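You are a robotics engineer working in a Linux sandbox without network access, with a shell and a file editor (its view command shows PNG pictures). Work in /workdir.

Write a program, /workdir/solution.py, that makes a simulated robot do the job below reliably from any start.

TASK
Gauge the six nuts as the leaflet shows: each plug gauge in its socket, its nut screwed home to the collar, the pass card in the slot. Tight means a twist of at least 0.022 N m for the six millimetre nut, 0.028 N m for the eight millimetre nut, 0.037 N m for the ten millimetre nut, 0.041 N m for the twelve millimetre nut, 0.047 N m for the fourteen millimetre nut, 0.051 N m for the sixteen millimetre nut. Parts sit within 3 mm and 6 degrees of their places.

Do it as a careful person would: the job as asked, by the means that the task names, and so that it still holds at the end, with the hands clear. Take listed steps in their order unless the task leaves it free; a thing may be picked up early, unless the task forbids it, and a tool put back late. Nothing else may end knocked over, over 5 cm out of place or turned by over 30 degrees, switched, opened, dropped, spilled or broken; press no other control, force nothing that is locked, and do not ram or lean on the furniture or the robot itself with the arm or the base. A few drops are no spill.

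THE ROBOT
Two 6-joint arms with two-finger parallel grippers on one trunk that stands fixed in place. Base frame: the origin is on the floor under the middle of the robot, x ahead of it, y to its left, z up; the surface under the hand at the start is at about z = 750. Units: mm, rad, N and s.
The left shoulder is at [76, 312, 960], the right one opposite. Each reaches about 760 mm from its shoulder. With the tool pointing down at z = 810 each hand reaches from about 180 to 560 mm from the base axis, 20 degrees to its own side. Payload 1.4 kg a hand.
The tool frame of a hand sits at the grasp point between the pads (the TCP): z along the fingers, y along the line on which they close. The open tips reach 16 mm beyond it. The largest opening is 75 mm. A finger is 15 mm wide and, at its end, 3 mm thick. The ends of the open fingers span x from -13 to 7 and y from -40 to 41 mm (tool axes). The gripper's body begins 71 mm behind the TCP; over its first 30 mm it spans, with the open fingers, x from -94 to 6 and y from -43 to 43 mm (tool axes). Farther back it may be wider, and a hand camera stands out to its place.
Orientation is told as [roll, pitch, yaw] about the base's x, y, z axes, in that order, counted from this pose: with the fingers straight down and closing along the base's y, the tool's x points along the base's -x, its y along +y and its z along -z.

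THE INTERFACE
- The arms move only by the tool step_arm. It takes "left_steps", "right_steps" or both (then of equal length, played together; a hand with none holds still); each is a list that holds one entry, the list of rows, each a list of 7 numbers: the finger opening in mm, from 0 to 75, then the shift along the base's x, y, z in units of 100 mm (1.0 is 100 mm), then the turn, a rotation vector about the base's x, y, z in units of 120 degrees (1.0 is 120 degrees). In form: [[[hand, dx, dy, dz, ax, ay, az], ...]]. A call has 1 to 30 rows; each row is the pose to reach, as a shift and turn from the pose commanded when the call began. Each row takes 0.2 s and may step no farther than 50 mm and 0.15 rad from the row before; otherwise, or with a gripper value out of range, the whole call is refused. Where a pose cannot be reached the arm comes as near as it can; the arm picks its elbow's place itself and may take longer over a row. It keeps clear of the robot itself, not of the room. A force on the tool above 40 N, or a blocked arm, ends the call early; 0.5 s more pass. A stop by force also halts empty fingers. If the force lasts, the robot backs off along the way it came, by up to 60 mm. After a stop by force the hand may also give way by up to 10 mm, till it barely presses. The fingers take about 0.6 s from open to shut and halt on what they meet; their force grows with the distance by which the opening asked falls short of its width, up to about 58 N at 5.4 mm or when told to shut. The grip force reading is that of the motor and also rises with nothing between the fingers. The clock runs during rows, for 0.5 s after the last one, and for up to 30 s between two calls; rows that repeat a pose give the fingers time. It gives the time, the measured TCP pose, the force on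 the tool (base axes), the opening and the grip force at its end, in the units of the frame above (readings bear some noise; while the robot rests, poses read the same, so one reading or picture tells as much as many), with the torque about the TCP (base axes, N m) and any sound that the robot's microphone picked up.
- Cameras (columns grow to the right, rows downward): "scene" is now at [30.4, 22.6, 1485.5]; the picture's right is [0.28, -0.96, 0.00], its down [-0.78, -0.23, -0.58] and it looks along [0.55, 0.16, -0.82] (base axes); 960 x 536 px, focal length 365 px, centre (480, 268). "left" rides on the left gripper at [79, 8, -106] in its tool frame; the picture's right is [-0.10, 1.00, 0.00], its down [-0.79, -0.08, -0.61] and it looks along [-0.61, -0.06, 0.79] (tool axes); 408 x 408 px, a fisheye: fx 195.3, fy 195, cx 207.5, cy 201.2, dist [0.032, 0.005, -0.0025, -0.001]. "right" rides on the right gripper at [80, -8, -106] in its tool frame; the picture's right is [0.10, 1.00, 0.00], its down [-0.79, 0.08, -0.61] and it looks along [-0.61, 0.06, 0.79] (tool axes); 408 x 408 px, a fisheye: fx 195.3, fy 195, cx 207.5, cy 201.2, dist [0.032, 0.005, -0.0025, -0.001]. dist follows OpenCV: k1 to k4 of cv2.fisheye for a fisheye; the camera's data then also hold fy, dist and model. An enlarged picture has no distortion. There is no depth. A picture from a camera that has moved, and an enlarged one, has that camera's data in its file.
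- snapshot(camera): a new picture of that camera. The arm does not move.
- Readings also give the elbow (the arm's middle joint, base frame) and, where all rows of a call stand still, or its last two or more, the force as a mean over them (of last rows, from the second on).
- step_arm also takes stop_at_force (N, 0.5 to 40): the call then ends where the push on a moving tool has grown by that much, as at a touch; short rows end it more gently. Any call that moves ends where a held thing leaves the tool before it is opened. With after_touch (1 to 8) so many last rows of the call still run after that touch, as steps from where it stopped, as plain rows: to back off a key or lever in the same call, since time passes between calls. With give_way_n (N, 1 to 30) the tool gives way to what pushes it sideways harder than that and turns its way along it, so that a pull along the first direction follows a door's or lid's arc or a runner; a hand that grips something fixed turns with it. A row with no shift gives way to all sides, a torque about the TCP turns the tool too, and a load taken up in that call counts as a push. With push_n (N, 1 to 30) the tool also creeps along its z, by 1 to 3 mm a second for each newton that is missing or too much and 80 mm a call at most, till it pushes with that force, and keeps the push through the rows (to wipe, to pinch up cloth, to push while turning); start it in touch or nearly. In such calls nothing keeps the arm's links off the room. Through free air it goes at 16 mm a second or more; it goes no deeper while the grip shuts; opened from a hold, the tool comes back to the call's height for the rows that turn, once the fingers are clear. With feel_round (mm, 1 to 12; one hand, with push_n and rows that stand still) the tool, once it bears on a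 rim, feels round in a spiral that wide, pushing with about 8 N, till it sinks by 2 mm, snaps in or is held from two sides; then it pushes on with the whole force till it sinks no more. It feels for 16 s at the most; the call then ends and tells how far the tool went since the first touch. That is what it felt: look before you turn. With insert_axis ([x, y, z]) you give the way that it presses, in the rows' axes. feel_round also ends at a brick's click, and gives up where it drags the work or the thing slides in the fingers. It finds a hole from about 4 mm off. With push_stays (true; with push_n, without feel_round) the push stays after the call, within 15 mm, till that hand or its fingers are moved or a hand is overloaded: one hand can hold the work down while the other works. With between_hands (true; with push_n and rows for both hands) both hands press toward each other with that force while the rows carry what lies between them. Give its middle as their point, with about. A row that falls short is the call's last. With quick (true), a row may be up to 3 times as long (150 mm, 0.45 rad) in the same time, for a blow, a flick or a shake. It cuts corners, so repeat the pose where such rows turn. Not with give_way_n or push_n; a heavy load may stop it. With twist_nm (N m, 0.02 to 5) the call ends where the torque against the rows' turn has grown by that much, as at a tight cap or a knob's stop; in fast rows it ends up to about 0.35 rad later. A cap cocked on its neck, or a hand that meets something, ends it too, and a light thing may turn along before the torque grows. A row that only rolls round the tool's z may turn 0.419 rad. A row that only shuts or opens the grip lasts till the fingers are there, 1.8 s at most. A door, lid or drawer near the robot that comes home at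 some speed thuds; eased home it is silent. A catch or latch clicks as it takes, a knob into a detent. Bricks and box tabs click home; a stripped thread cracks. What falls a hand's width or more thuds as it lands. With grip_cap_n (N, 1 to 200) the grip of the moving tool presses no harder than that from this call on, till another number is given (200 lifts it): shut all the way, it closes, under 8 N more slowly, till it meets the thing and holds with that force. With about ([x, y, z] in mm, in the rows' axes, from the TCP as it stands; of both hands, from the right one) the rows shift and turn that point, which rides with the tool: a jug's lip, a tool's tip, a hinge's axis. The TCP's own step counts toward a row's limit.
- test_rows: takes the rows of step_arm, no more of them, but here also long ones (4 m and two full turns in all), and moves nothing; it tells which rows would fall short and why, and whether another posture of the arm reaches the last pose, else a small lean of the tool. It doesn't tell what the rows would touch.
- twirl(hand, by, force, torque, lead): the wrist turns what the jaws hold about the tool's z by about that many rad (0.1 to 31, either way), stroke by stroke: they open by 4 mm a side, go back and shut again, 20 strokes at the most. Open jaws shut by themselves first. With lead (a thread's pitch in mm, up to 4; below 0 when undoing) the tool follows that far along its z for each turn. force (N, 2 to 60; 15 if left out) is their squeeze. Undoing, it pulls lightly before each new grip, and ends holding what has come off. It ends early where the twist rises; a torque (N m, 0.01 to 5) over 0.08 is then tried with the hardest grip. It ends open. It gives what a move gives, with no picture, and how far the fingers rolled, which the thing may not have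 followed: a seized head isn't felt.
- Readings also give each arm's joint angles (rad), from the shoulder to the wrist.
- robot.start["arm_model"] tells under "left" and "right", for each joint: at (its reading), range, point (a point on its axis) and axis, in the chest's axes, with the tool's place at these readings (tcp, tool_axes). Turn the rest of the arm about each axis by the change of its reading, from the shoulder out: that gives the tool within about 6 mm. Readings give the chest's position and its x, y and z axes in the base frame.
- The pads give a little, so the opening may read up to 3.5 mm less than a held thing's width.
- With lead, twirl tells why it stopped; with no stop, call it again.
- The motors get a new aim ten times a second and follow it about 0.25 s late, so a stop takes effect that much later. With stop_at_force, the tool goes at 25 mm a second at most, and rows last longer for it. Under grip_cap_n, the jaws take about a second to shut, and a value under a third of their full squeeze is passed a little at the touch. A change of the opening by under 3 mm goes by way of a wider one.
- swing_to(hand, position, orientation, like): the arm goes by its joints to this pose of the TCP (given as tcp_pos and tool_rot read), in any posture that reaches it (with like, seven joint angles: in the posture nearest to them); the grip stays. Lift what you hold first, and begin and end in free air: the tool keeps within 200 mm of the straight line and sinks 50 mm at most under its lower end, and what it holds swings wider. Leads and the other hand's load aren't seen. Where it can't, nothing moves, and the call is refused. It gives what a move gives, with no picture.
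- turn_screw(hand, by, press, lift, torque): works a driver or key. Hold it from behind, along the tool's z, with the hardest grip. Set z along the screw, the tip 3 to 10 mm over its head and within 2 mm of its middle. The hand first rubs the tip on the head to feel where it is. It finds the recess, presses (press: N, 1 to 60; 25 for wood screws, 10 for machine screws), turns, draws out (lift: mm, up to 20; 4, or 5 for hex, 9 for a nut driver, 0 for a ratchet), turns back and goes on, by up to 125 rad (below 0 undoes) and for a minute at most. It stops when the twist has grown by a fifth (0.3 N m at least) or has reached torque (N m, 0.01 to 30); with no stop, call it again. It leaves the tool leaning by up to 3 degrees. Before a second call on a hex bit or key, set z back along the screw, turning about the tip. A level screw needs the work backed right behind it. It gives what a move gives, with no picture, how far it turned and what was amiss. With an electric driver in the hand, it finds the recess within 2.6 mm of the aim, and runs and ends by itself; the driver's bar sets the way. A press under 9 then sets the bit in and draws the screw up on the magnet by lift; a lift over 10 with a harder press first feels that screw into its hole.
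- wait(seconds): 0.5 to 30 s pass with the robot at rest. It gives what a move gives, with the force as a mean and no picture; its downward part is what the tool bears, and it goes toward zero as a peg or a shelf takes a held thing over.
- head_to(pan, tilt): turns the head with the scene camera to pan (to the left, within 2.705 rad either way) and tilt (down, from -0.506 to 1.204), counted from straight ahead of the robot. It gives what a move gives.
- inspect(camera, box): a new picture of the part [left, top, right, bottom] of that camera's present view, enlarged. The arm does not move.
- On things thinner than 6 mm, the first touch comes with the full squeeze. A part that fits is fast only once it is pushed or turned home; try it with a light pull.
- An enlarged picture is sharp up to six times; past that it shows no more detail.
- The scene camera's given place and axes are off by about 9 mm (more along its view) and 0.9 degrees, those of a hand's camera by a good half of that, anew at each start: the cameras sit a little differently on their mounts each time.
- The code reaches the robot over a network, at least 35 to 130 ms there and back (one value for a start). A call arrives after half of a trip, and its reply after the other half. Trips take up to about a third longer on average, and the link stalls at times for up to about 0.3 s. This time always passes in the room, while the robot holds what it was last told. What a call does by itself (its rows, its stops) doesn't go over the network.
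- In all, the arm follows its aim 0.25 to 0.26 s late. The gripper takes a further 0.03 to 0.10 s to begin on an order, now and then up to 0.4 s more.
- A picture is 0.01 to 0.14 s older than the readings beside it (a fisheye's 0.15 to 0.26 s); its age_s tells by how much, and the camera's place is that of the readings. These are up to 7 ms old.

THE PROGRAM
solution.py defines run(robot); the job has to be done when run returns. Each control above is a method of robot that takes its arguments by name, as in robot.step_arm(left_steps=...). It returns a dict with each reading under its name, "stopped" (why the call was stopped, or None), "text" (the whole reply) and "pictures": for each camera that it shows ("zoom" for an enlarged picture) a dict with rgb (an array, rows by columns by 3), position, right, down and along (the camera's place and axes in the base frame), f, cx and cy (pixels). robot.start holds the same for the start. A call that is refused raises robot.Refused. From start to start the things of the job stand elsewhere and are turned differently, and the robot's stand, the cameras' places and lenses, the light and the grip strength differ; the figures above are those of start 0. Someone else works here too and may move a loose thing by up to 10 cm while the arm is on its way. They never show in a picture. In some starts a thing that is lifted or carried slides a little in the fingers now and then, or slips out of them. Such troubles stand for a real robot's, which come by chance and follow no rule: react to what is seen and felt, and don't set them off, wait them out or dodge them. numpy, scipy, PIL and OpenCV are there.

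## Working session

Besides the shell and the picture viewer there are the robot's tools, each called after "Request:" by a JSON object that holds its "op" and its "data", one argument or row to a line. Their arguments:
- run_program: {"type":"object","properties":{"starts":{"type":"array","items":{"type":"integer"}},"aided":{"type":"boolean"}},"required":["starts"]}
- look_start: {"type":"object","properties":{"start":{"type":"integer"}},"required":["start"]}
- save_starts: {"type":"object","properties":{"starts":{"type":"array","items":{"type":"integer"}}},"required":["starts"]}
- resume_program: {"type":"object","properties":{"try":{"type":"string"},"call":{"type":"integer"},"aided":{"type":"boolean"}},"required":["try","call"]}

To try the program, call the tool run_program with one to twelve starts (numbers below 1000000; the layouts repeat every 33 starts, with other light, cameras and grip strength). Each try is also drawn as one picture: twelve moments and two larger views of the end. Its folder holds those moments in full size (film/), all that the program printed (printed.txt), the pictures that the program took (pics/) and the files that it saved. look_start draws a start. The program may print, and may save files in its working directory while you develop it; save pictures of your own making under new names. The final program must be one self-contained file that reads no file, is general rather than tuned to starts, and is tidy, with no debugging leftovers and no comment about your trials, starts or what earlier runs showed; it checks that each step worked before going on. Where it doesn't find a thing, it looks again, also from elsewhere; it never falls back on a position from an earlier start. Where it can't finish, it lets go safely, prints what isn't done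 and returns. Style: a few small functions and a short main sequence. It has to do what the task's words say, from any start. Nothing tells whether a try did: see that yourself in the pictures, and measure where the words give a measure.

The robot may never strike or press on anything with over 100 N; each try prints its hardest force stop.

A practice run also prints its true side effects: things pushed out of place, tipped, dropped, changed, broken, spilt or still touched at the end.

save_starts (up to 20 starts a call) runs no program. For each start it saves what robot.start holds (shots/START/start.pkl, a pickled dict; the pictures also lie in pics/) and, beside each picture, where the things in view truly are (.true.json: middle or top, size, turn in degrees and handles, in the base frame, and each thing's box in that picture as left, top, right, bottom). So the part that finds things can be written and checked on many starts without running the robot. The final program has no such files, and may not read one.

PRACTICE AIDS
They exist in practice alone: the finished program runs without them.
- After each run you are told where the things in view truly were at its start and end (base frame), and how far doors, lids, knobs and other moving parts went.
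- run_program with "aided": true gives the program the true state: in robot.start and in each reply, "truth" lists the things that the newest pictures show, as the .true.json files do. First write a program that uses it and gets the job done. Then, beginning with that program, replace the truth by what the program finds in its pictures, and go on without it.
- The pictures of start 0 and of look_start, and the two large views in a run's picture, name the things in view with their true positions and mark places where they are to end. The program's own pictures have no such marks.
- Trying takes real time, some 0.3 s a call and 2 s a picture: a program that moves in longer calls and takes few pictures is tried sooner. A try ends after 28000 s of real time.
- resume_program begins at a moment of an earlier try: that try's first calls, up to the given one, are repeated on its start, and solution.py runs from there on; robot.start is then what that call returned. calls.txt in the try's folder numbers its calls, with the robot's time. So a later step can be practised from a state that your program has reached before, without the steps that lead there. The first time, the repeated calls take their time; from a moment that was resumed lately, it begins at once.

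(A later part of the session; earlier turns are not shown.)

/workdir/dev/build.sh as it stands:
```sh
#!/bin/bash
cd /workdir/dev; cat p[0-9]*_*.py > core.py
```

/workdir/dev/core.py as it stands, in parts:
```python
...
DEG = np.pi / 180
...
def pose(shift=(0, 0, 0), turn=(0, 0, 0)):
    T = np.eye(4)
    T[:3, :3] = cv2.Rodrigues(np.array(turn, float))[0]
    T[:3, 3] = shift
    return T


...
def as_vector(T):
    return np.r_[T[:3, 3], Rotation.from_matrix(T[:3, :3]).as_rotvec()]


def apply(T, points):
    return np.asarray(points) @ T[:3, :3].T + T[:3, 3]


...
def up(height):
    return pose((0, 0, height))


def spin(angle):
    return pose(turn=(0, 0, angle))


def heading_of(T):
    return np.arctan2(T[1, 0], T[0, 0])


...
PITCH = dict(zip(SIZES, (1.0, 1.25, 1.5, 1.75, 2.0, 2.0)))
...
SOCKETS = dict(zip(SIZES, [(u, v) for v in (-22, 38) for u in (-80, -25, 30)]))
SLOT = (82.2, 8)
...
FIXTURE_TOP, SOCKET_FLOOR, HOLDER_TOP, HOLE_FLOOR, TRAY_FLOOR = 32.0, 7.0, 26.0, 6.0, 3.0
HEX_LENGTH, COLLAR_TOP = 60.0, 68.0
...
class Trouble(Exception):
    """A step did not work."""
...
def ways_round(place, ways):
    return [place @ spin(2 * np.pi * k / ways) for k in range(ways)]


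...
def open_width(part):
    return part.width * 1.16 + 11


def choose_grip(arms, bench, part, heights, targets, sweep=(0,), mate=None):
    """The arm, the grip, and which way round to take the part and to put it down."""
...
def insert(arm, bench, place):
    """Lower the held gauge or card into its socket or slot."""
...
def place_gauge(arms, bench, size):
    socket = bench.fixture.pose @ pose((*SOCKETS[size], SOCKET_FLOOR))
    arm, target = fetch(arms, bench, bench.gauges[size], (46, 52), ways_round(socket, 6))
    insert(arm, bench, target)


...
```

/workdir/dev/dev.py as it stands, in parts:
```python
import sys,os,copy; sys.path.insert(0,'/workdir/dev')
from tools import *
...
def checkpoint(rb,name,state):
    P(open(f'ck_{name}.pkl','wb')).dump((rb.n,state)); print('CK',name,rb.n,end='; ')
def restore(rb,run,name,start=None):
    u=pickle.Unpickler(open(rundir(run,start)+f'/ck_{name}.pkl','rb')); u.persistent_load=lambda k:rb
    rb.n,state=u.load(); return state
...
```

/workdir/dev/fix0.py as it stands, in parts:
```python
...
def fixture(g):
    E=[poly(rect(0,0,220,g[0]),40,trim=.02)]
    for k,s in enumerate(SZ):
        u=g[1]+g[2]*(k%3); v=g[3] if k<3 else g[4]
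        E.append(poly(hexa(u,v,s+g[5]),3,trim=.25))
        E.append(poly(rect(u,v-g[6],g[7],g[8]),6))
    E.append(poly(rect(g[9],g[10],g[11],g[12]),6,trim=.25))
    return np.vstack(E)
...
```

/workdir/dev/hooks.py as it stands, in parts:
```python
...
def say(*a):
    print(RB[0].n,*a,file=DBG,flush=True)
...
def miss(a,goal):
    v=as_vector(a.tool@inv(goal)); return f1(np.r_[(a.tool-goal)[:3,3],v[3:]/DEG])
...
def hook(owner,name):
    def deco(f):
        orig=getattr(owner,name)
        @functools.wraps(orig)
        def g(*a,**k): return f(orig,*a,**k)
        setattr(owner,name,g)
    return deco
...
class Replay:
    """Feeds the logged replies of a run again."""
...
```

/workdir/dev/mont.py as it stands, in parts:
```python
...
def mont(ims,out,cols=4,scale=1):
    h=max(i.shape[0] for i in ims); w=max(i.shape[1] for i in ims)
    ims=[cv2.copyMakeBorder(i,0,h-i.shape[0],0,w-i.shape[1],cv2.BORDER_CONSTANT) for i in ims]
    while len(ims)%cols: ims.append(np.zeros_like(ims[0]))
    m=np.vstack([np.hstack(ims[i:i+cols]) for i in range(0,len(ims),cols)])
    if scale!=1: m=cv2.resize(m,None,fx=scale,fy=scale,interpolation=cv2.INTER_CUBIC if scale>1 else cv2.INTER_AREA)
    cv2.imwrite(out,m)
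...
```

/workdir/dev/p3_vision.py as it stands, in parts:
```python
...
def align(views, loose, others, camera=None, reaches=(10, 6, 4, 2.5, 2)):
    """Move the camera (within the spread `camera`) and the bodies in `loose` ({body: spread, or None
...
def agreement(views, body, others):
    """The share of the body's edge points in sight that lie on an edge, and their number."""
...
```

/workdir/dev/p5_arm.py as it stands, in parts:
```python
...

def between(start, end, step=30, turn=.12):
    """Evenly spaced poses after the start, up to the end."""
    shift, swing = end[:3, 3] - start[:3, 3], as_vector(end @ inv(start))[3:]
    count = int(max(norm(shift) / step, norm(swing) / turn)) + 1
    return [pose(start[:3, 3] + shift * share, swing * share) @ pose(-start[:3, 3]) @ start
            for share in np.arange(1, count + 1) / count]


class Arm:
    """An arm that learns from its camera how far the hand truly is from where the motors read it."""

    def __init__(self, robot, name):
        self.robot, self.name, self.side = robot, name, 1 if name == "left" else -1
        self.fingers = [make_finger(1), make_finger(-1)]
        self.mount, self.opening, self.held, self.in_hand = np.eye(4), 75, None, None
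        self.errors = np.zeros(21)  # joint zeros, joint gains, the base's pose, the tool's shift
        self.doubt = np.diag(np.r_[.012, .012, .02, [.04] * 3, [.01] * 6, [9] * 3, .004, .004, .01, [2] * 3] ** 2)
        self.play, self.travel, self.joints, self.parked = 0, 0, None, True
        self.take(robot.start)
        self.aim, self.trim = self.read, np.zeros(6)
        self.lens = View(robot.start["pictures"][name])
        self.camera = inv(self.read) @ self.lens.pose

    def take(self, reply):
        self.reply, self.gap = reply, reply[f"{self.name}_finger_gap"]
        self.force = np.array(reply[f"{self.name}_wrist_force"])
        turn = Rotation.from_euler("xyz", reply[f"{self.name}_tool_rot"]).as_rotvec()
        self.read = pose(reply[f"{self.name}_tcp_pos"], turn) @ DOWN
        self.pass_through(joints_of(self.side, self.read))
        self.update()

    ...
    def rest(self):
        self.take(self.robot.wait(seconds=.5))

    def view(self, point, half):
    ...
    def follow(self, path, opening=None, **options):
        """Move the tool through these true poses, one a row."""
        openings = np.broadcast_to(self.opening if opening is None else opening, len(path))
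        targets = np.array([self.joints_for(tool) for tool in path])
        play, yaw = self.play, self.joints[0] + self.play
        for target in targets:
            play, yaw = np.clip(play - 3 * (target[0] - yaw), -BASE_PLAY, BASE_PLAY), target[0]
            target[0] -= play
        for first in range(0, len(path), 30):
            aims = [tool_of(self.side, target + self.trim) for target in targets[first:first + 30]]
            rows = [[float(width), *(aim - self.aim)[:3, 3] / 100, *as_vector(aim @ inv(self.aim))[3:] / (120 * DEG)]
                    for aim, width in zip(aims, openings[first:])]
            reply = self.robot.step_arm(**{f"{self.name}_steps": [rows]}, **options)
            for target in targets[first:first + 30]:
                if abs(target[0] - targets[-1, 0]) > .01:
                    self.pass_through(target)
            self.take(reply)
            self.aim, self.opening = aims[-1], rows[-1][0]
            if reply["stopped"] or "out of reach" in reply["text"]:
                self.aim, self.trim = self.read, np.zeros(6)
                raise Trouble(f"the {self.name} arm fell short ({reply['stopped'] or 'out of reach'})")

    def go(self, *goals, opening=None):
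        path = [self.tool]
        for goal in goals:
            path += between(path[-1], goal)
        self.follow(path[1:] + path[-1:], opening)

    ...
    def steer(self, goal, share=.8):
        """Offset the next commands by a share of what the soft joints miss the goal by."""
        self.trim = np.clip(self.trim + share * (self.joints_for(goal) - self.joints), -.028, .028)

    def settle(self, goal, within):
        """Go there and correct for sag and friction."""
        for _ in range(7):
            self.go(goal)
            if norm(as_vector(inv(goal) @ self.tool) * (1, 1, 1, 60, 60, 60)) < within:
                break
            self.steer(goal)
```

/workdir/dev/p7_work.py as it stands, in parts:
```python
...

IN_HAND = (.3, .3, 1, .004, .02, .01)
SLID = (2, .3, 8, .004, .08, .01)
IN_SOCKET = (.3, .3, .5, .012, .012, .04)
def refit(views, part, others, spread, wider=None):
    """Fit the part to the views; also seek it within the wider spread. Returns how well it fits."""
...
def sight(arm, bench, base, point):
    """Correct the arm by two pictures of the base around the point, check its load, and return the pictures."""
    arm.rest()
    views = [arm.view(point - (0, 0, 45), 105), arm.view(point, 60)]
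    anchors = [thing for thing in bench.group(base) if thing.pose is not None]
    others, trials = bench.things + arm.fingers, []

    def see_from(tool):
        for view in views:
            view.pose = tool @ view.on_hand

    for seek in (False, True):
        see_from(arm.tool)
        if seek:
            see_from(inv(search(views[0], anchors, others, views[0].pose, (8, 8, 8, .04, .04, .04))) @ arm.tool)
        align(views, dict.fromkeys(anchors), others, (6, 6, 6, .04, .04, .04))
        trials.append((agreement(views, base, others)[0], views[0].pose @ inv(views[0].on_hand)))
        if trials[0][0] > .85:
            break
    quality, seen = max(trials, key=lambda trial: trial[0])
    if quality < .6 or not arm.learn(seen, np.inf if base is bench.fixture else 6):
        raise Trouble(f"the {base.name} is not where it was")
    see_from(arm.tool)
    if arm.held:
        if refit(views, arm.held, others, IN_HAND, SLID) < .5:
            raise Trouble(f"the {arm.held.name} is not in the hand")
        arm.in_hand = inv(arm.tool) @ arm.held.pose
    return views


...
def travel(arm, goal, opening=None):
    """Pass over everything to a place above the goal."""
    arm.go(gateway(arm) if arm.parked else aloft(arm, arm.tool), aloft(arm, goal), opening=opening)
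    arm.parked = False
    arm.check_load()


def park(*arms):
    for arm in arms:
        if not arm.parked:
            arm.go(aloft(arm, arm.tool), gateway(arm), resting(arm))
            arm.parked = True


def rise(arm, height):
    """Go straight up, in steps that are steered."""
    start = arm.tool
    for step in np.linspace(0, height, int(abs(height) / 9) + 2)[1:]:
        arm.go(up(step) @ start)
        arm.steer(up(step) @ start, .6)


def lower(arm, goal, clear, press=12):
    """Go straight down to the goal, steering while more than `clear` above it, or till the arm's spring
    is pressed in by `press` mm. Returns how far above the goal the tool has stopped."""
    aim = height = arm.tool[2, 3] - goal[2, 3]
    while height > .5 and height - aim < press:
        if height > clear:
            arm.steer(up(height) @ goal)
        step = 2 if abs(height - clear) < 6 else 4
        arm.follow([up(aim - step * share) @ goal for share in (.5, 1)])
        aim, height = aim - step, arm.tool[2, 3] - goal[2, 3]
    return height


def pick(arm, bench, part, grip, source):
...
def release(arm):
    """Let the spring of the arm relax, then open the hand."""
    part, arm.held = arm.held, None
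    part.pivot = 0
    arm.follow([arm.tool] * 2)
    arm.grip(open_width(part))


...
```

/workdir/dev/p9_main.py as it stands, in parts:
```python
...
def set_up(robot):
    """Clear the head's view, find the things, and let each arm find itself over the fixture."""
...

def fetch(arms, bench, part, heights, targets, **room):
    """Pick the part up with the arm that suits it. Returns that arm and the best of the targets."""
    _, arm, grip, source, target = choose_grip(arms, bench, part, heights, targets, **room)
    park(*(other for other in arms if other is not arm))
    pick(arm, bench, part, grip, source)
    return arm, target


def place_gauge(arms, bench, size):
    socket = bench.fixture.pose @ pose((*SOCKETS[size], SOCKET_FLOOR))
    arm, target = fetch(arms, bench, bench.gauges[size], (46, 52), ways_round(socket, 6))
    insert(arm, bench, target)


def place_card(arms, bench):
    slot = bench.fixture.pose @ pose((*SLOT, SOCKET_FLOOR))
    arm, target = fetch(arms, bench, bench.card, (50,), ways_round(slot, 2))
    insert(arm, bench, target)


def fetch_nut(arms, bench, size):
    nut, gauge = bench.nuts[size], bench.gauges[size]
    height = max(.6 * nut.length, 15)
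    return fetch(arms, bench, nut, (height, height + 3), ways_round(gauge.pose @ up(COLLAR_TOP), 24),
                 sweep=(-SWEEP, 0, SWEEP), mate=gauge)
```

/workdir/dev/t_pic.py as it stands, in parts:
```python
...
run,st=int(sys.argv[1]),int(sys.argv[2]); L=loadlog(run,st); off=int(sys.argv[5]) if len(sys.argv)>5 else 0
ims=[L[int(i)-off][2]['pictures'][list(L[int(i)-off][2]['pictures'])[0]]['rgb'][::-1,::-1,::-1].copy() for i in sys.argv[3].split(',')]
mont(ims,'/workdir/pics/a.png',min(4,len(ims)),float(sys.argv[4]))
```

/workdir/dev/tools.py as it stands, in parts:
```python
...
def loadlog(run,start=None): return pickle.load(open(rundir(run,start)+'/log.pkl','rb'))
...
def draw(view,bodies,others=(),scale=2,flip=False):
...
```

```bash
cd /workdir/runs; grep -v "sight" 014_start99/dbg.txt | cut -c1-150 | head -64
```

```text
367   settle 7 [1.2 -0.6 0.9 -0.0 -0.2 -0.1] trim [0.8 -7.5 1.6 12.8 11.5 -6.5]
376   lower 9 [0.7 -0.6 1.7 0.3 -0.4 -0.1] lag [-6.0 1.6 -8.3]
379     refit M6 nut q0.94 [-0.0 0.2 0.2 -0.1 -0.1 -0.1] at [472.7 82.4 840.1] true [464.0, 90.0, 840.0] yaw 135.0 tilt 1
379     refit M6 gauge q0.85 [-0.1 -0.0 -0.1 0.2 -0.9 -0.6] at [473.5 82.7 794.1] true [465.0, 90.0, 795.0] yaw -91.0 tilt 1
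379 LOOK down 3 [-0.6 0.1 -0.5] gauge z 756.6 tilt [0.0 -0.8]
383     refit M6 nut q0.90 [-0.1 0.4 -0.3 -0.0 0.3 -0.1] at [473.4 82.9 839.9] true [465.0, 90.0, 840.0] yaw 75.0 tilt 1
383     refit M6 gauge q0.87 [-0.1 0.0 0.7 0.1 0.2 -3.2] at [473.5 82.6 794.7] true [466.0, 90.0, 795.0] yaw -93.0 tilt 1
383 LOOK turned [0.4 0.1 -1.3] gauge z 757.2 tilt [0.2 -0.6]
387     refit M6 nut q0.90 [-0.0 -0.1 -0.2 -0.1 -0.1 0.0] at [473.4 82.8 850.9] true [465.0, 90.0, 851.0] yaw 75.0 tilt 1
387     refit M6 gauge q0.60 [0.1 -0.1 0.9 0.0 0.3 -1.7] at [473.6 82.4 795.6] true [465.0, 90.0, 805.0] yaw -93.0 tilt 1
387 LOOK lifted [0.1 0.4 8.8] gauge z 758.1 tilt [0.2 -0.3]
395   settle 7 [-3.5 -1.6 -0.6 -0.2 0.8 0.0] trim [6.2 -12.2 8.2 9.9 15.0 -9.9]
402   lower 7 [1.9 1.6 2.8 0.3 -0.4 -0.1] lag [-1.5 -2.0 -6.7]
405     refit M6 nut q0.96 [0.1 -0.4 0.3 -0.1 -0.5 0.1] at [472.4 85.4 841.0] true [464.0, 93.0, 841.0] yaw 136.0 tilt 1
405     refit M6 gauge q0.66 [0.3 0.1 -0.2 -0.5 1.0 -0.1] at [474.6 82.2 795.5] true [467.0, 90.0, 795.0] yaw -90.0 tilt 1
405 LOOK down 2 [2.8 3.4 -1.0] gauge z 758.0 tilt [-0.2 0.7]
409     refit M6 nut q0.92 [-0.1 0.4 -0.6 0.0 0.6 -0.1] at [473.6 82.7 840.3] true [466.0, 90.0, 840.0] yaw 76.0 tilt 0
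409     refit M6 gauge q0.87 [-0.2 0.1 -1.1 -0.2 -0.7 -1.1] at [474.2 82.7 794.3] true [466.0, 90.0, 795.0] yaw -97.0 tilt 0
409 LOOK turned [-0.7 -0.0 -0.5] gauge z 756.8 tilt [-0.4 0.0]
413     refit M6 nut q0.90 [-0.0 0.2 0.2 -0.0 0.2 0.0] at [473.4 82.8 854.0] true [465.0, 90.0, 854.0] yaw 76.0 tilt 0
413     refit M6 gauge q0.53 [-0.0 -0.0 0.5 0.1 -0.1 0.0] at [474.1 82.7 794.8] true [466.0, 90.0, 808.0] yaw -96.0 tilt 0
413 LOOK lifted [-0.7 0.1 12.7] gauge z 757.3 tilt [-0.3 -0.1]
418   settle 4 [-0.4 -0.2 0.0 -0.1 0.2 0.1] trim [2.4 3.9 -12.9 4.9 13.3 -3.6]
426   lower 8 [-0.3 0.0 1.4 0.5 -0.4 -0.0] lag [-1.6 5.1 -8.4]
429     refit M6 nut q0.93 [0.1 -0.7 0.7 -0.0 0.4 -0.1] at [474.1 82.7 840.3] true [466.0, 91.0, 840.0] yaw 134.0 tilt 0
429     refit M6 gauge q0.90 [0.2 0.1 -0.6 -0.1 -0.1 -0.1] at [474.2 82.8 794.2] true [466.0, 90.0, 794.0] yaw -36.0 tilt 0
429 LOOK down 1.5 [-0.4 0.0 -0.4] gauge z 756.7 tilt [-0.4 -0.2]
433     refit M6 nut q0.86 [-0.0 0.3 -0.1 0.0 0.6 -0.1] at [474.1 83.0 840.4] true [466.0, 91.0, 840.0] yaw 75.0 tilt 1
433     refit M6 gauge q0.92 [-0.1 0.0 0.5 0.1 0.2 0.0] at [474.2 82.8 794.7] true [466.0, 90.0, 794.0] yaw -36.0 tilt 1
433 LOOK turned [-0.2 0.0 -0.8] gauge z 757.2 tilt [-0.3 -0.0]
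437     refit M6 nut q0.92 [-0.0 0.5 0.2 0.0 0.2 -0.2] at [474.3 83.4 846.5] true [467.0, 91.0, 846.0] yaw 75.0 tilt 1
437     refit M6 gauge q0.68 [-0.1 -0.0 -1.2 0.1 -0.3 0.7] at [473.9 82.9 793.5] true [466.0, 91.0, 800.0] yaw -34.0 tilt 1
437 LOOK lifted [0.4 0.1 6.4] gauge z 756.0 tilt [-0.3 -0.4]
445   settle 7 [-0.3 0.1 1.2 -0.1 0.2 0.0] trim [7.4 -4.8 1.4 -17.5 18.2 -3.5]
454   lower 9 [0.1 0.6 2.4 0.4 -0.3 -0.1] lag [-1.0 8.0 -8.3]
457     refit M6 nut q0.93 [0.1 -0.7 0.1 -0.1 0.8 0.1] at [474.4 83.3 840.4] true [466.0, 91.0, 840.0] yaw 135.0 tilt 1
457     refit M6 gauge q0.75 [-0.1 -0.1 1.2 -0.1 0.5 1.3] at [474.1 82.8 794.7] true [466.0, 90.0, 794.0] yaw -26.0 tilt 1
457 LOOK down 1 [0.3 0.0 -0.9] gauge z 757.2 tilt [-0.4 0.1]
461     refit M6 nut q0.88 [-0.0 0.1 -0.2 -0.0 1.0 0.0] at [475.1 83.6 840.6] true [468.0, 92.0, 840.0] yaw 77.0 tilt 2
461     refit M6 gauge q0.93 [-0.0 0.0 0.6 -0.3 -0.1 1.7] at [474.1 83.0 795.4] true [466.0, 91.0, 795.0] yaw -30.0 tilt 2
461 LOOK turned [0.7 0.1 -1.3] gauge z 757.9 tilt [-0.7 0.0]
465     refit M6 nut q0.90 [-0.0 0.3 0.2 -0.0 0.3 -0.0] at [475.3 84.1 848.5] true [468.0, 92.0, 848.0] yaw 77.0 tilt 2
465     refit M6 gauge q0.64 [-0.1 0.0 0.1 -0.0 -0.2 0.6] at [474.0 83.1 795.5] true [467.0, 91.0, 802.0] yaw -30.0 tilt 2
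465 LOOK lifted [1.0 0.2 6.5] gauge z 758.0 tilt [-0.7 -0.2]
473   settle 7 [-0.1 0.2 -0.1 0.0 0.1 0.2] trim [6.4 -0.9 -2.2 -25.3 18.5 -2.2]
481   lower 8 [0.9 1.3 2.1 0.9 -0.6 -0.1] lag [-1.2 7.7 -7.6]
484     refit M6 nut q0.88 [0.0 -0.4 0.3 0.0 1.1 0.0] at [475.1 84.9 840.5] true [467.0, 93.0, 840.0] yaw 136.0 tilt 2
484     refit M6 gauge q0.78 [0.2 0.1 -0.3 -0.1 0.3 -0.9] at [474.4 83.1 795.1] true [466.0, 91.0, 795.0] yaw -30.0 tilt 3
484 LOOK down 0.5 [1.4 0.0 -1.1] gauge z 757.7 tilt [-0.8 0.1]
488     refit M6 nut q0.83 [-0.1 0.4 -0.5 0.0 1.3 -0.1] at [476.1 83.4 840.6] true [469.0, 92.0, 840.0] yaw 77.0 tilt 3
488     refit M6 gauge q0.90 [0.1 -0.1 0.3 0.0 0.3 1.7] at [474.6 82.8 795.4] true [467.0, 91.0, 795.0] yaw -30.0 tilt 3
488 LOOK turned [0.9 0.1 -1.3] gauge z 757.9 tilt [-0.8 0.5]
492     refit M6 nut q0.86 [-0.0 -0.0 0.2 -0.0 0.3 0.0] at [476.4 84.1 846.1] true [469.0, 92.0, 846.0] yaw 77.0 tilt 3
492     refit M6 gauge q0.63 [-0.1 0.0 0.3 -0.2 -0.3 0.3] at [474.4 83.1 795.7] true [467.0, 91.0, 800.0] yaw -30.0 tilt 3
492 LOOK lifted [1.3 0.1 3.9] gauge z 758.2 tilt [-1.0 0.2]
500   settle 7 [-0.3 0.3 1.5 0.0 0.3 0.1] trim [6.0 -2.2 -5.3 -28.0 4.3 -3.6]
509   lower 9 [-0.1 0.3 2.0 0.4 -0.2 -0.3] lag [3.7 6.6 -6.7]
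512     refit M6 nut q0.93 [0.1 -0.4 0.2 0.0 0.8 0.0] at [475.2 83.9 840.5] true [467.0, 92.0, 840.0] yaw 136.0 tilt 2
512     refit M6 gauge q0.85 [0.2 0.1 -0.9 -0.0 0.0 1.1] at [474.6 83.0 794.8] true [466.0, 91.0, 795.0] yaw -29.0 tilt 2
512 LOOK down 0 [0.4 -0.0 -0.9] gauge z 757.4 tilt [-1.0 0.2]
516     refit M6 nut q0.87 [-0.1 0.3 -0.4 0.0 1.2 -0.1] at [476.4 83.6 840.5] true [469.0, 92.0, 840.0] yaw 77.0 tilt 3
516     refit M6 gauge q0.89 [0.0 -0.0 0.5 0.0 0.3 -0.8] at [474.8 82.9 795.3] true [467.0, 91.0, 795.0] yaw -30.0 tilt 3
516 LOOK turned [0.9 0.0 -1.3] gauge z 757.8 tilt [-0.9 0.5]
520     refit M6 nut q0.86 [0.0 -0.0 0.1 -0.0 0.6 0.1] at [476.8 84.1 846.2] true [469.0, 92.0, 846.0] yaw 77.0 tilt 3
```

```bash
cd /tmp/w; cat > t.py <<'E'
import sys; sys.path.insert(0,'/workdir/dev')
from hooks import *
rb=RB[0]=Replay(13,105); bench,arms=restore(rb,13,'g14',105); ims=[]
@hook(core,'align')
def _(o,views,loose,others,*a,**k):
    ims.append(draw(views[0],list(loose),others,1,True)); b=views[0].pose
    o(views,loose,others,*a,**k); ims.append(draw(views[0],list(loose),others,1,True)); print(vec(inv(b)@views[0].pose),[agreement(views,x,others) for x in loose])
try: core.place_gauge(arms,bench,12)
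except Exception as e: print(repr(e))
mont(ims,'/workdir/pics/a.png',4,.9)
E
python3 t.py
```

```text
[-0.82  2.37 -2.77 -0.36  0.38 -0.04] [(np.float64(0.4723404255319149), 235), (np.float64(0.8135593220338984), 59), (np.float64(0.5561224489795918), 196), (np.float64(0.57), 100), (np.float64(0.4921875), 128), (np.float64(0.7357512953367875), 193)]
[ 0.27 -2.05 -2.43 -1.42 -0.13 -0.24] [(np.float64(0.5126050420168067), 238), (np.float64(0.8392857142857143), 56), (np.float64(0.5050505050505051), 198), (np.float64(0.66), 100), (np.float64(0.6287878787878788), 132), (np.float64(0.6256684491978609), 187)]
Trouble('the holder is not where it was')
```

View /workdir/pics/a.png

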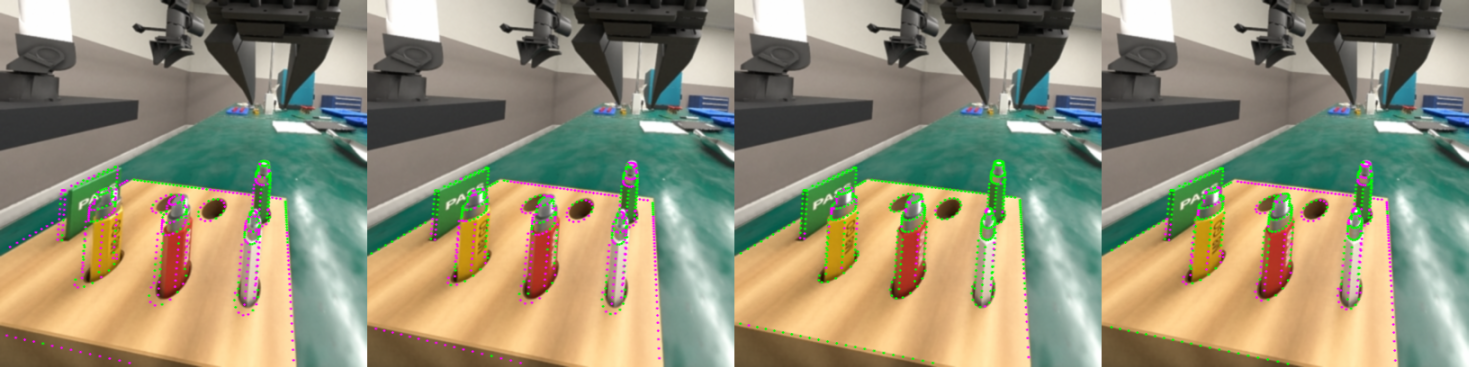

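```bash
cd /tmp/w; cat > t2.py <<'E'
import sys; sys.path.insert(0,'/workdir/dev')
from hooks import *
L=loadlog(13,105)
for i in (126,127): print(L[i][0],L[i][2]['right_tcp_pos'],L[i][2]['right_tool_rot'],L[i][2]['right_joint angles'])
for i in (128,129): p=L[i][2]['pictures']['zoom']; print(L[i][1],{k:v for k,v in p.items() if k!='rgb'})
rb=RB[0]=Replay(13,105); bench,arms=restore(rb,13,'g14',105); ims=[]
@hook(core,'align')
def _(o,views,loose,others,*a,**k):
    b=views[0].pose; rel=inv(b)@views[1].pose
    o(views[:1],loose,others,*a,**k); views[1].pose=views[0].pose@rel
    for v in views: ims.append(draw(v,list(loose),others,1,True))
    o(views,loose,others,*a,**k); print(vec(inv(b)@views[0].pose),[agreement(views,x,others) for x in loose])
try: core.place_gauge(arms,bench,12)
except Exception as e: print(repr(e))
mont(ims,'/workdir/pics/a.png',4,.9)
E
python3 t2.py; cat dbg.txt
```

```text
step_arm [554.9, 97.2, 922.8] [0.007, -0.953, 1.37] [0.548, 1.086, 0.0, 0.627, 0.672, 0.923, -0.56]
wait [557.7, 97.9, 925.6] [-0.006, -0.962, 1.38] [0.546, 1.094, 0.0, 0.604, 0.675, 0.923, -0.56]
{'camera': 'right', 'box': [120.44724579929883, 0.0, 330.4472457992988, 210.0]} {'position': array([538.7, -34.4, 921.1]), 'right': array([-0.99,  0.14, -0.08]), 'down': array([-0.09, -0.03,  1.  ]), 'along': array([0.14, 0.99, 0.04]), 'f': 141.1, 'cx': 105.2, 'cy': 302.4, 'age_s': 0.249}
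{'camera': 'right', 'box': [163.02051427944676, 12.260086279502588, 283.02051427944673, 132.2600862795026]} {'position': array([538.1, -34.8, 919.9]), 'right': array([-0.99,  0.14, -0.08]), 'down': array([-0.08, -0.03,  1.  ]), 'along': array([0.14, 0.99, 0.04]), 'f': 368.9, 'cx': 156.2, 'cy': 543.7, 'age_s': 0.232}
[ 0.29  0.14 -6.04 -1.17 -0.24  0.13] [(np.float64(0.5126050420168067), 238), (np.float64(0.8214285714285714), 56), (np.float64(0.5353535353535354), 198), (np.float64(0.7), 100), (np.float64(0.6136363636363636), 132), (np.float64(0.6417112299465241), 187)]
[ 0.28 -1.98 -2.34 -1.38 -0.13 -0.24] [(np.float64(0.5126050420168067), 238), (np.float64(0.8392857142857143), 56), (np.float64(0.5202020202020202), 198), (np.float64(0.69), 100), (np.float64(0.6287878787878788), 132), (np.float64(0.6417112299465241), 187)]
Trouble('the holder is not where it was')
125 PLAN M12 gauge right lean 52 merit 11 t 140.2
129   sight FAILED the holder is not where it was
```

View /workdir/pics/a.png

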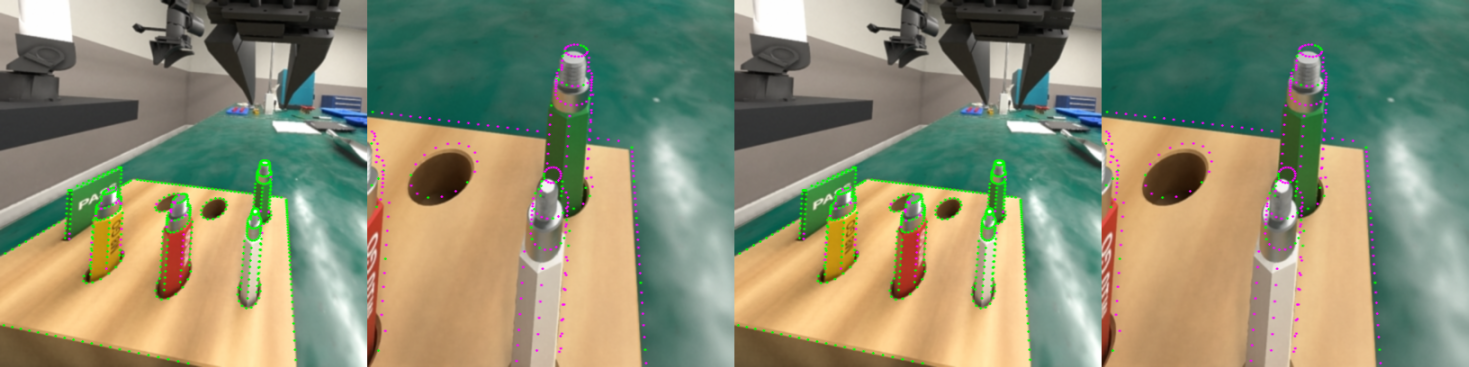

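```bash
cd /workdir/dev; cat > ed.py <<'E'
def sub(f,*pairs):
    f='/workdir/dev/'+f; s=open(f).read()
    for a,b in pairs:
        assert s.count(a)>=1,(f,a)
        s=s.replace(a,b)
    open(f,'w').write(s)
def cut(f,a,b,new):
    f='/workdir/dev/'+f; s=open(f).read(); i=s.index(a); j=s.index(b,i+1) if b else len(s)
    open(f,'w').write(s[:i]+new+s[j:])
E
python3 - <<'E'
from ed import *
cut('p5_arm.py','def between(','class Arm','''def between(start, end):
    """Poses after the start, up to the end, that gather speed and lose it gently."""
    shift, swing = end[:3, 3] - start[:3, 3], as_vector(end @ inv(start))[3:]
    size = max(norm(shift) / 22, norm(swing) / .085)
    count = int(size + min(size, 1.5)) + 1
    return [pose(start[:3, 3] + shift * share, swing * share) @ pose(-start[:3, 3]) @ start
            for share in .5 - .5 * np.cos(np.pi * np.arange(1, count + 1) / count)]


''')
sub('p5_arm.py',('''        self.take(self.robot.wait(seconds=.5))
''','''        """Wait till the arm has stopped swaying."""
        for _ in range(8):
            before = self.read
            self.take(self.robot.wait(seconds=.5))
            if norm(as_vector(inv(before) @ self.read) * (1, 1, 1, 130, 130, 130)) < .5:
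                break
'''),("self.aim, self.opening = aims[-1], rows[-1][0]","self.aim, self.goal, self.opening = aims[-1], path[-1], rows[-1][0]"),
("self.aim, self.trim = self.read, np.zeros(6)\n        self.lens","self.aim, self.goal, self.trim = self.read, self.tool, np.zeros(6)\n        self.lens"))
cut('p7_work.py','def rise(','def lower(','''def rise(arm, height):
    """Go straight up, in steps that are steered."""
    start = arm.tool
    for step in np.minimum(np.arange(9, height + 45, 9), height):
        arm.go(up(step) @ start)
        arm.steer(up(step) @ start, .6)
        if arm.tool[2, 3] - start[2, 3] > height - 2:
            break


''')
sub('p7_work.py',("        align(views, dict.fromkeys(anchors), others, (6, 6, 6, .04, .04, .04))\n","""        align(views[:1], dict.fromkeys(anchors), others, (6, 6, 6, .04, .04, .04), (10, 6, 4))
        see_from(views[0].pose @ inv(views[0].on_hand))
        align(views, dict.fromkeys(anchors), others, (3, 3, 3, .02, .02, .02), (5, 3, 2))
"""),("SLID = (2, .3, 8, .004, .08, .01)","SLID = (2, .5, 8, .004, .02, .01)"),("IN_HAND = (.3, .3, 1, .004, .02, .01)","IN_HAND = (.5, .5, 1, .004, .015, .01)"))
cut('p9_main.py','def fetch(',None,'''def fetch(arms, bench, part, heights, targets, **room):
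    """Pick the part up with the arm that suits it. Returns the arm, its grip and the best of the targets."""
    _, arm, grip, source, target = choose_grip(arms, bench, part, heights, targets, **room)
    park(*(other for other in arms if other is not arm))
    pick(arm, bench, part, grip, source)
    return arm, grip, target


def place_gauge(arms, bench, size):
    socket = bench.fixture.pose @ pose((*SOCKETS[size], SOCKET_FLOOR))
    arm, _, target = fetch(arms, bench, bench.gauges[size], (46, 52), ways_round(socket, 6))
    insert(arm, bench, target)


def place_nut(arms, bench, size):
    nut, gauge = bench.nuts[size], bench.gauges[size]
    height, targets = max(.6 * nut.length, 15), ways_round(gauge.pose @ up(COLLAR_TOP), 24)
    arm, grip, target = fetch(arms, bench, nut, (height, height + 3), targets, sweep=(-SWEEP, 0, SWEEP), mate=gauge)
    start_thread(arm, bench, gauge, heading_of(target))
    screw_home(arm, bench, size, grip, heading_of(target))


def place_card(arms, bench):
    slot = bench.fixture.pose @ pose((*SLOT, SOCKET_FLOOR))
    arm, _, target = fetch(arms, bench, bench.card, (50,), ways_round(slot, 2))
    insert(arm, bench, target)
''')
E
cat > p8_nuts.py <<'E'
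# ---------------------------------------------------------------- screwing the nuts on

SWEEP = 30 * DEG
ARC = np.linspace(-SWEEP, SWEEP, 9)
ON_STUD = (.15, .15, 1, 0, 0, .1)
FINGER_TIGHT = 12  # N of grip; the jaws ride up the flats at more than twice the twist that is asked for


def on_stud(gauge, height, heading):
    return pose(apply(gauge.pose, (0, 0, height)), (0, 0, heading))


def look_at_stud(arm, bench, gauge):
    return sight(arm, bench, bench.fixture, apply(gauge.pose, (0, 0, gauge.length)))


def is_caught(arm, bench, gauge):
    """Pull lightly: a nut that is in the thread takes the gauge along."""
    standing, start = gauge.pose, arm.tool
    rise(arm, 6)
    views = look_at_stud(arm, bench, gauge)
    fits = []
    for lift in (0, arm.tool[2, 3] - start[2, 3]):
        gauge.pose = up(lift) @ standing
        fits.append(refit(views, gauge, bench.things + arm.fingers, (.5, .5, 1, .015, .015, .06)))
    gauge.pose = standing
    if fits[1] > fits[0]:
        lower(arm, start, np.inf, 8)
    return fits[1] > fits[0]


def start_thread(arm, bench, gauge, heading):
    """Set the held nut on the stud, and turn it under a light push till the thread has caught."""
    def hand(height, turn):
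        return on_stud(gauge, gauge.length + height, heading + turn) @ inv(arm.in_hand)

    travel(arm, hand(0, SWEEP))
    sight(arm, bench, bench.fixture, arm.held.pose[:3, 3])
    for _ in range(5):
        arm.settle(hand(12, SWEEP), 2)
        refit(look_at_stud(arm, bench, gauge), gauge, bench.things + arm.fingers, IN_SOCKET)
        arm.settle(hand(5, SWEEP), 1)
        lower(arm, hand(-3, SWEEP), 3.5, 11)
        pressed = (arm.goal - hand(0, SWEEP))[2, 3]
        arm.follow([hand(pressed, turn) for turn in ARC[::-1]])
        if is_caught(arm, bench, gauge):
            return release(arm)
        arm.go(hand(12, -SWEEP))
    raise Trouble(f"the {arm.held.name} does not catch the thread")


def thread_left(arm, bench, gauge, nut):
    """How far the nut is from the collar."""
    views, others = look_at_stud(arm, bench, gauge), bench.things + arm.fingers
    height = apply(inv(gauge.pose), nut.pose[:3, 3])[2]
    refit(views, gauge, others, IN_SOCKET)
    nut.pose = gauge.pose @ up(height) @ spin(heading_of(nut.pose) - heading_of(gauge.pose))
    if refit(views, nut, others, ON_STUD, (.2, .2, 3, 0, 0, .3)) < .5:
        raise Trouble(f"the {nut.name} is not on its gauge")
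    return apply(inv(gauge.pose), nut.pose[:3, 3])[2] - COLLAR_TOP


def stroke(arm, nut, arc, careful):
    """Swing the open hand back and turn the nut on by a sixth. Returns whether it forced the jaws apart."""
    arm.follow(arc[:1] + arc, open_width(nut))
    arm.steer(arc[-1], .5)
    if not careful:
        arm.follow(arc[-1:] * 2 + arc[::-1], 0, grip_cap_n=FINGER_TIGHT)
        return False
    arm.grip(0, FINGER_TIGHT)
    narrowest = min(arm.gap, nut.width)
    for first in range(len(arc) - 2, 0, -2):
        arm.follow([arc[first], arc[first - 1]])
        if arm.gap - narrowest > max(.6, .04 * nut.width):
            return True
        narrowest = min(narrowest, arm.gap)
    return False


def screw_home(arm, bench, size, grip, heading):
    """Run the nut down to the collar, slowly at the last, till it is tight."""
    nut, gauge, advance, tight = bench.nuts[size], bench.gauges[size], PITCH[size] / 6, False
    for _ in range(12):
        left = thread_left(arm, bench, gauge, nut)
        if tight and left < .7:
            return rise(arm, 25)
        quick = int(min((left - .5) / advance, 12))
        for _ in range(quick if quick > 0 else 6):
            arc = [on_stud(gauge, COLLAR_TOP + max(left, 0), heading + turn) @ grip for turn in ARC]
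            tight = stroke(arm, nut, arc, quick <= 0)
            if tight:
                break
            left -= advance
        arm.grip(open_width(nut))
        nut.pose = on_stud(gauge, COLLAR_TOP + max(left, 0), heading_of(arm.tool @ inv(grip)))
    raise Trouble(f"the {nut.name} did not come tight at the collar")


E
cat >> hooks.py <<'E'
@hook(core,'stroke')
def _(o,arm,nut,arc,careful):
    gaps=[]; f=arm.follow
    def g(*a,**k): f(*a,**k); gaps.append((arm.gap,miss(arm,a[0][-1]),arm.reply[arm.name+'_torque'][2]))
    arm.follow=g
    try: r=o(arm,nut,arc,careful)
    finally: del arm.follow
    say('  stroke',int(careful),'start',gaps[0][1],'end',gaps[-1][1],[x[0] for x in gaps[1:]],[x[2] for x in gaps[1:]],r); return r
for name in ('thread_left','is_caught'):
    @hook(core,name)
    def _(o,*a,name=name,**k):
        r=o(*a,**k); say(' ',name.upper(),np.round(r,2)); return r
E
./build.sh; cat > ../solution.py <<'E'
import sys; sys.path.insert(0,'/workdir/dev')
from hooks import *
@session
def run(rb):
    bench,arms=core.set_up(rb); checkpoint(rb,'setup',(bench,arms))
    for size in (16,14,12,10,8,6):
        core.place_gauge(arms,bench,size); checkpoint(rb,f'g{size}',(bench,arms))
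    for size in (6,12,14,16,8,10):
        core.place_nut(arms,bench,size); checkpoint(rb,f'n{size}',(bench,arms))
    core.place_card(arms,bench); core.park(*arms)
E
```

```text
(no output)
```

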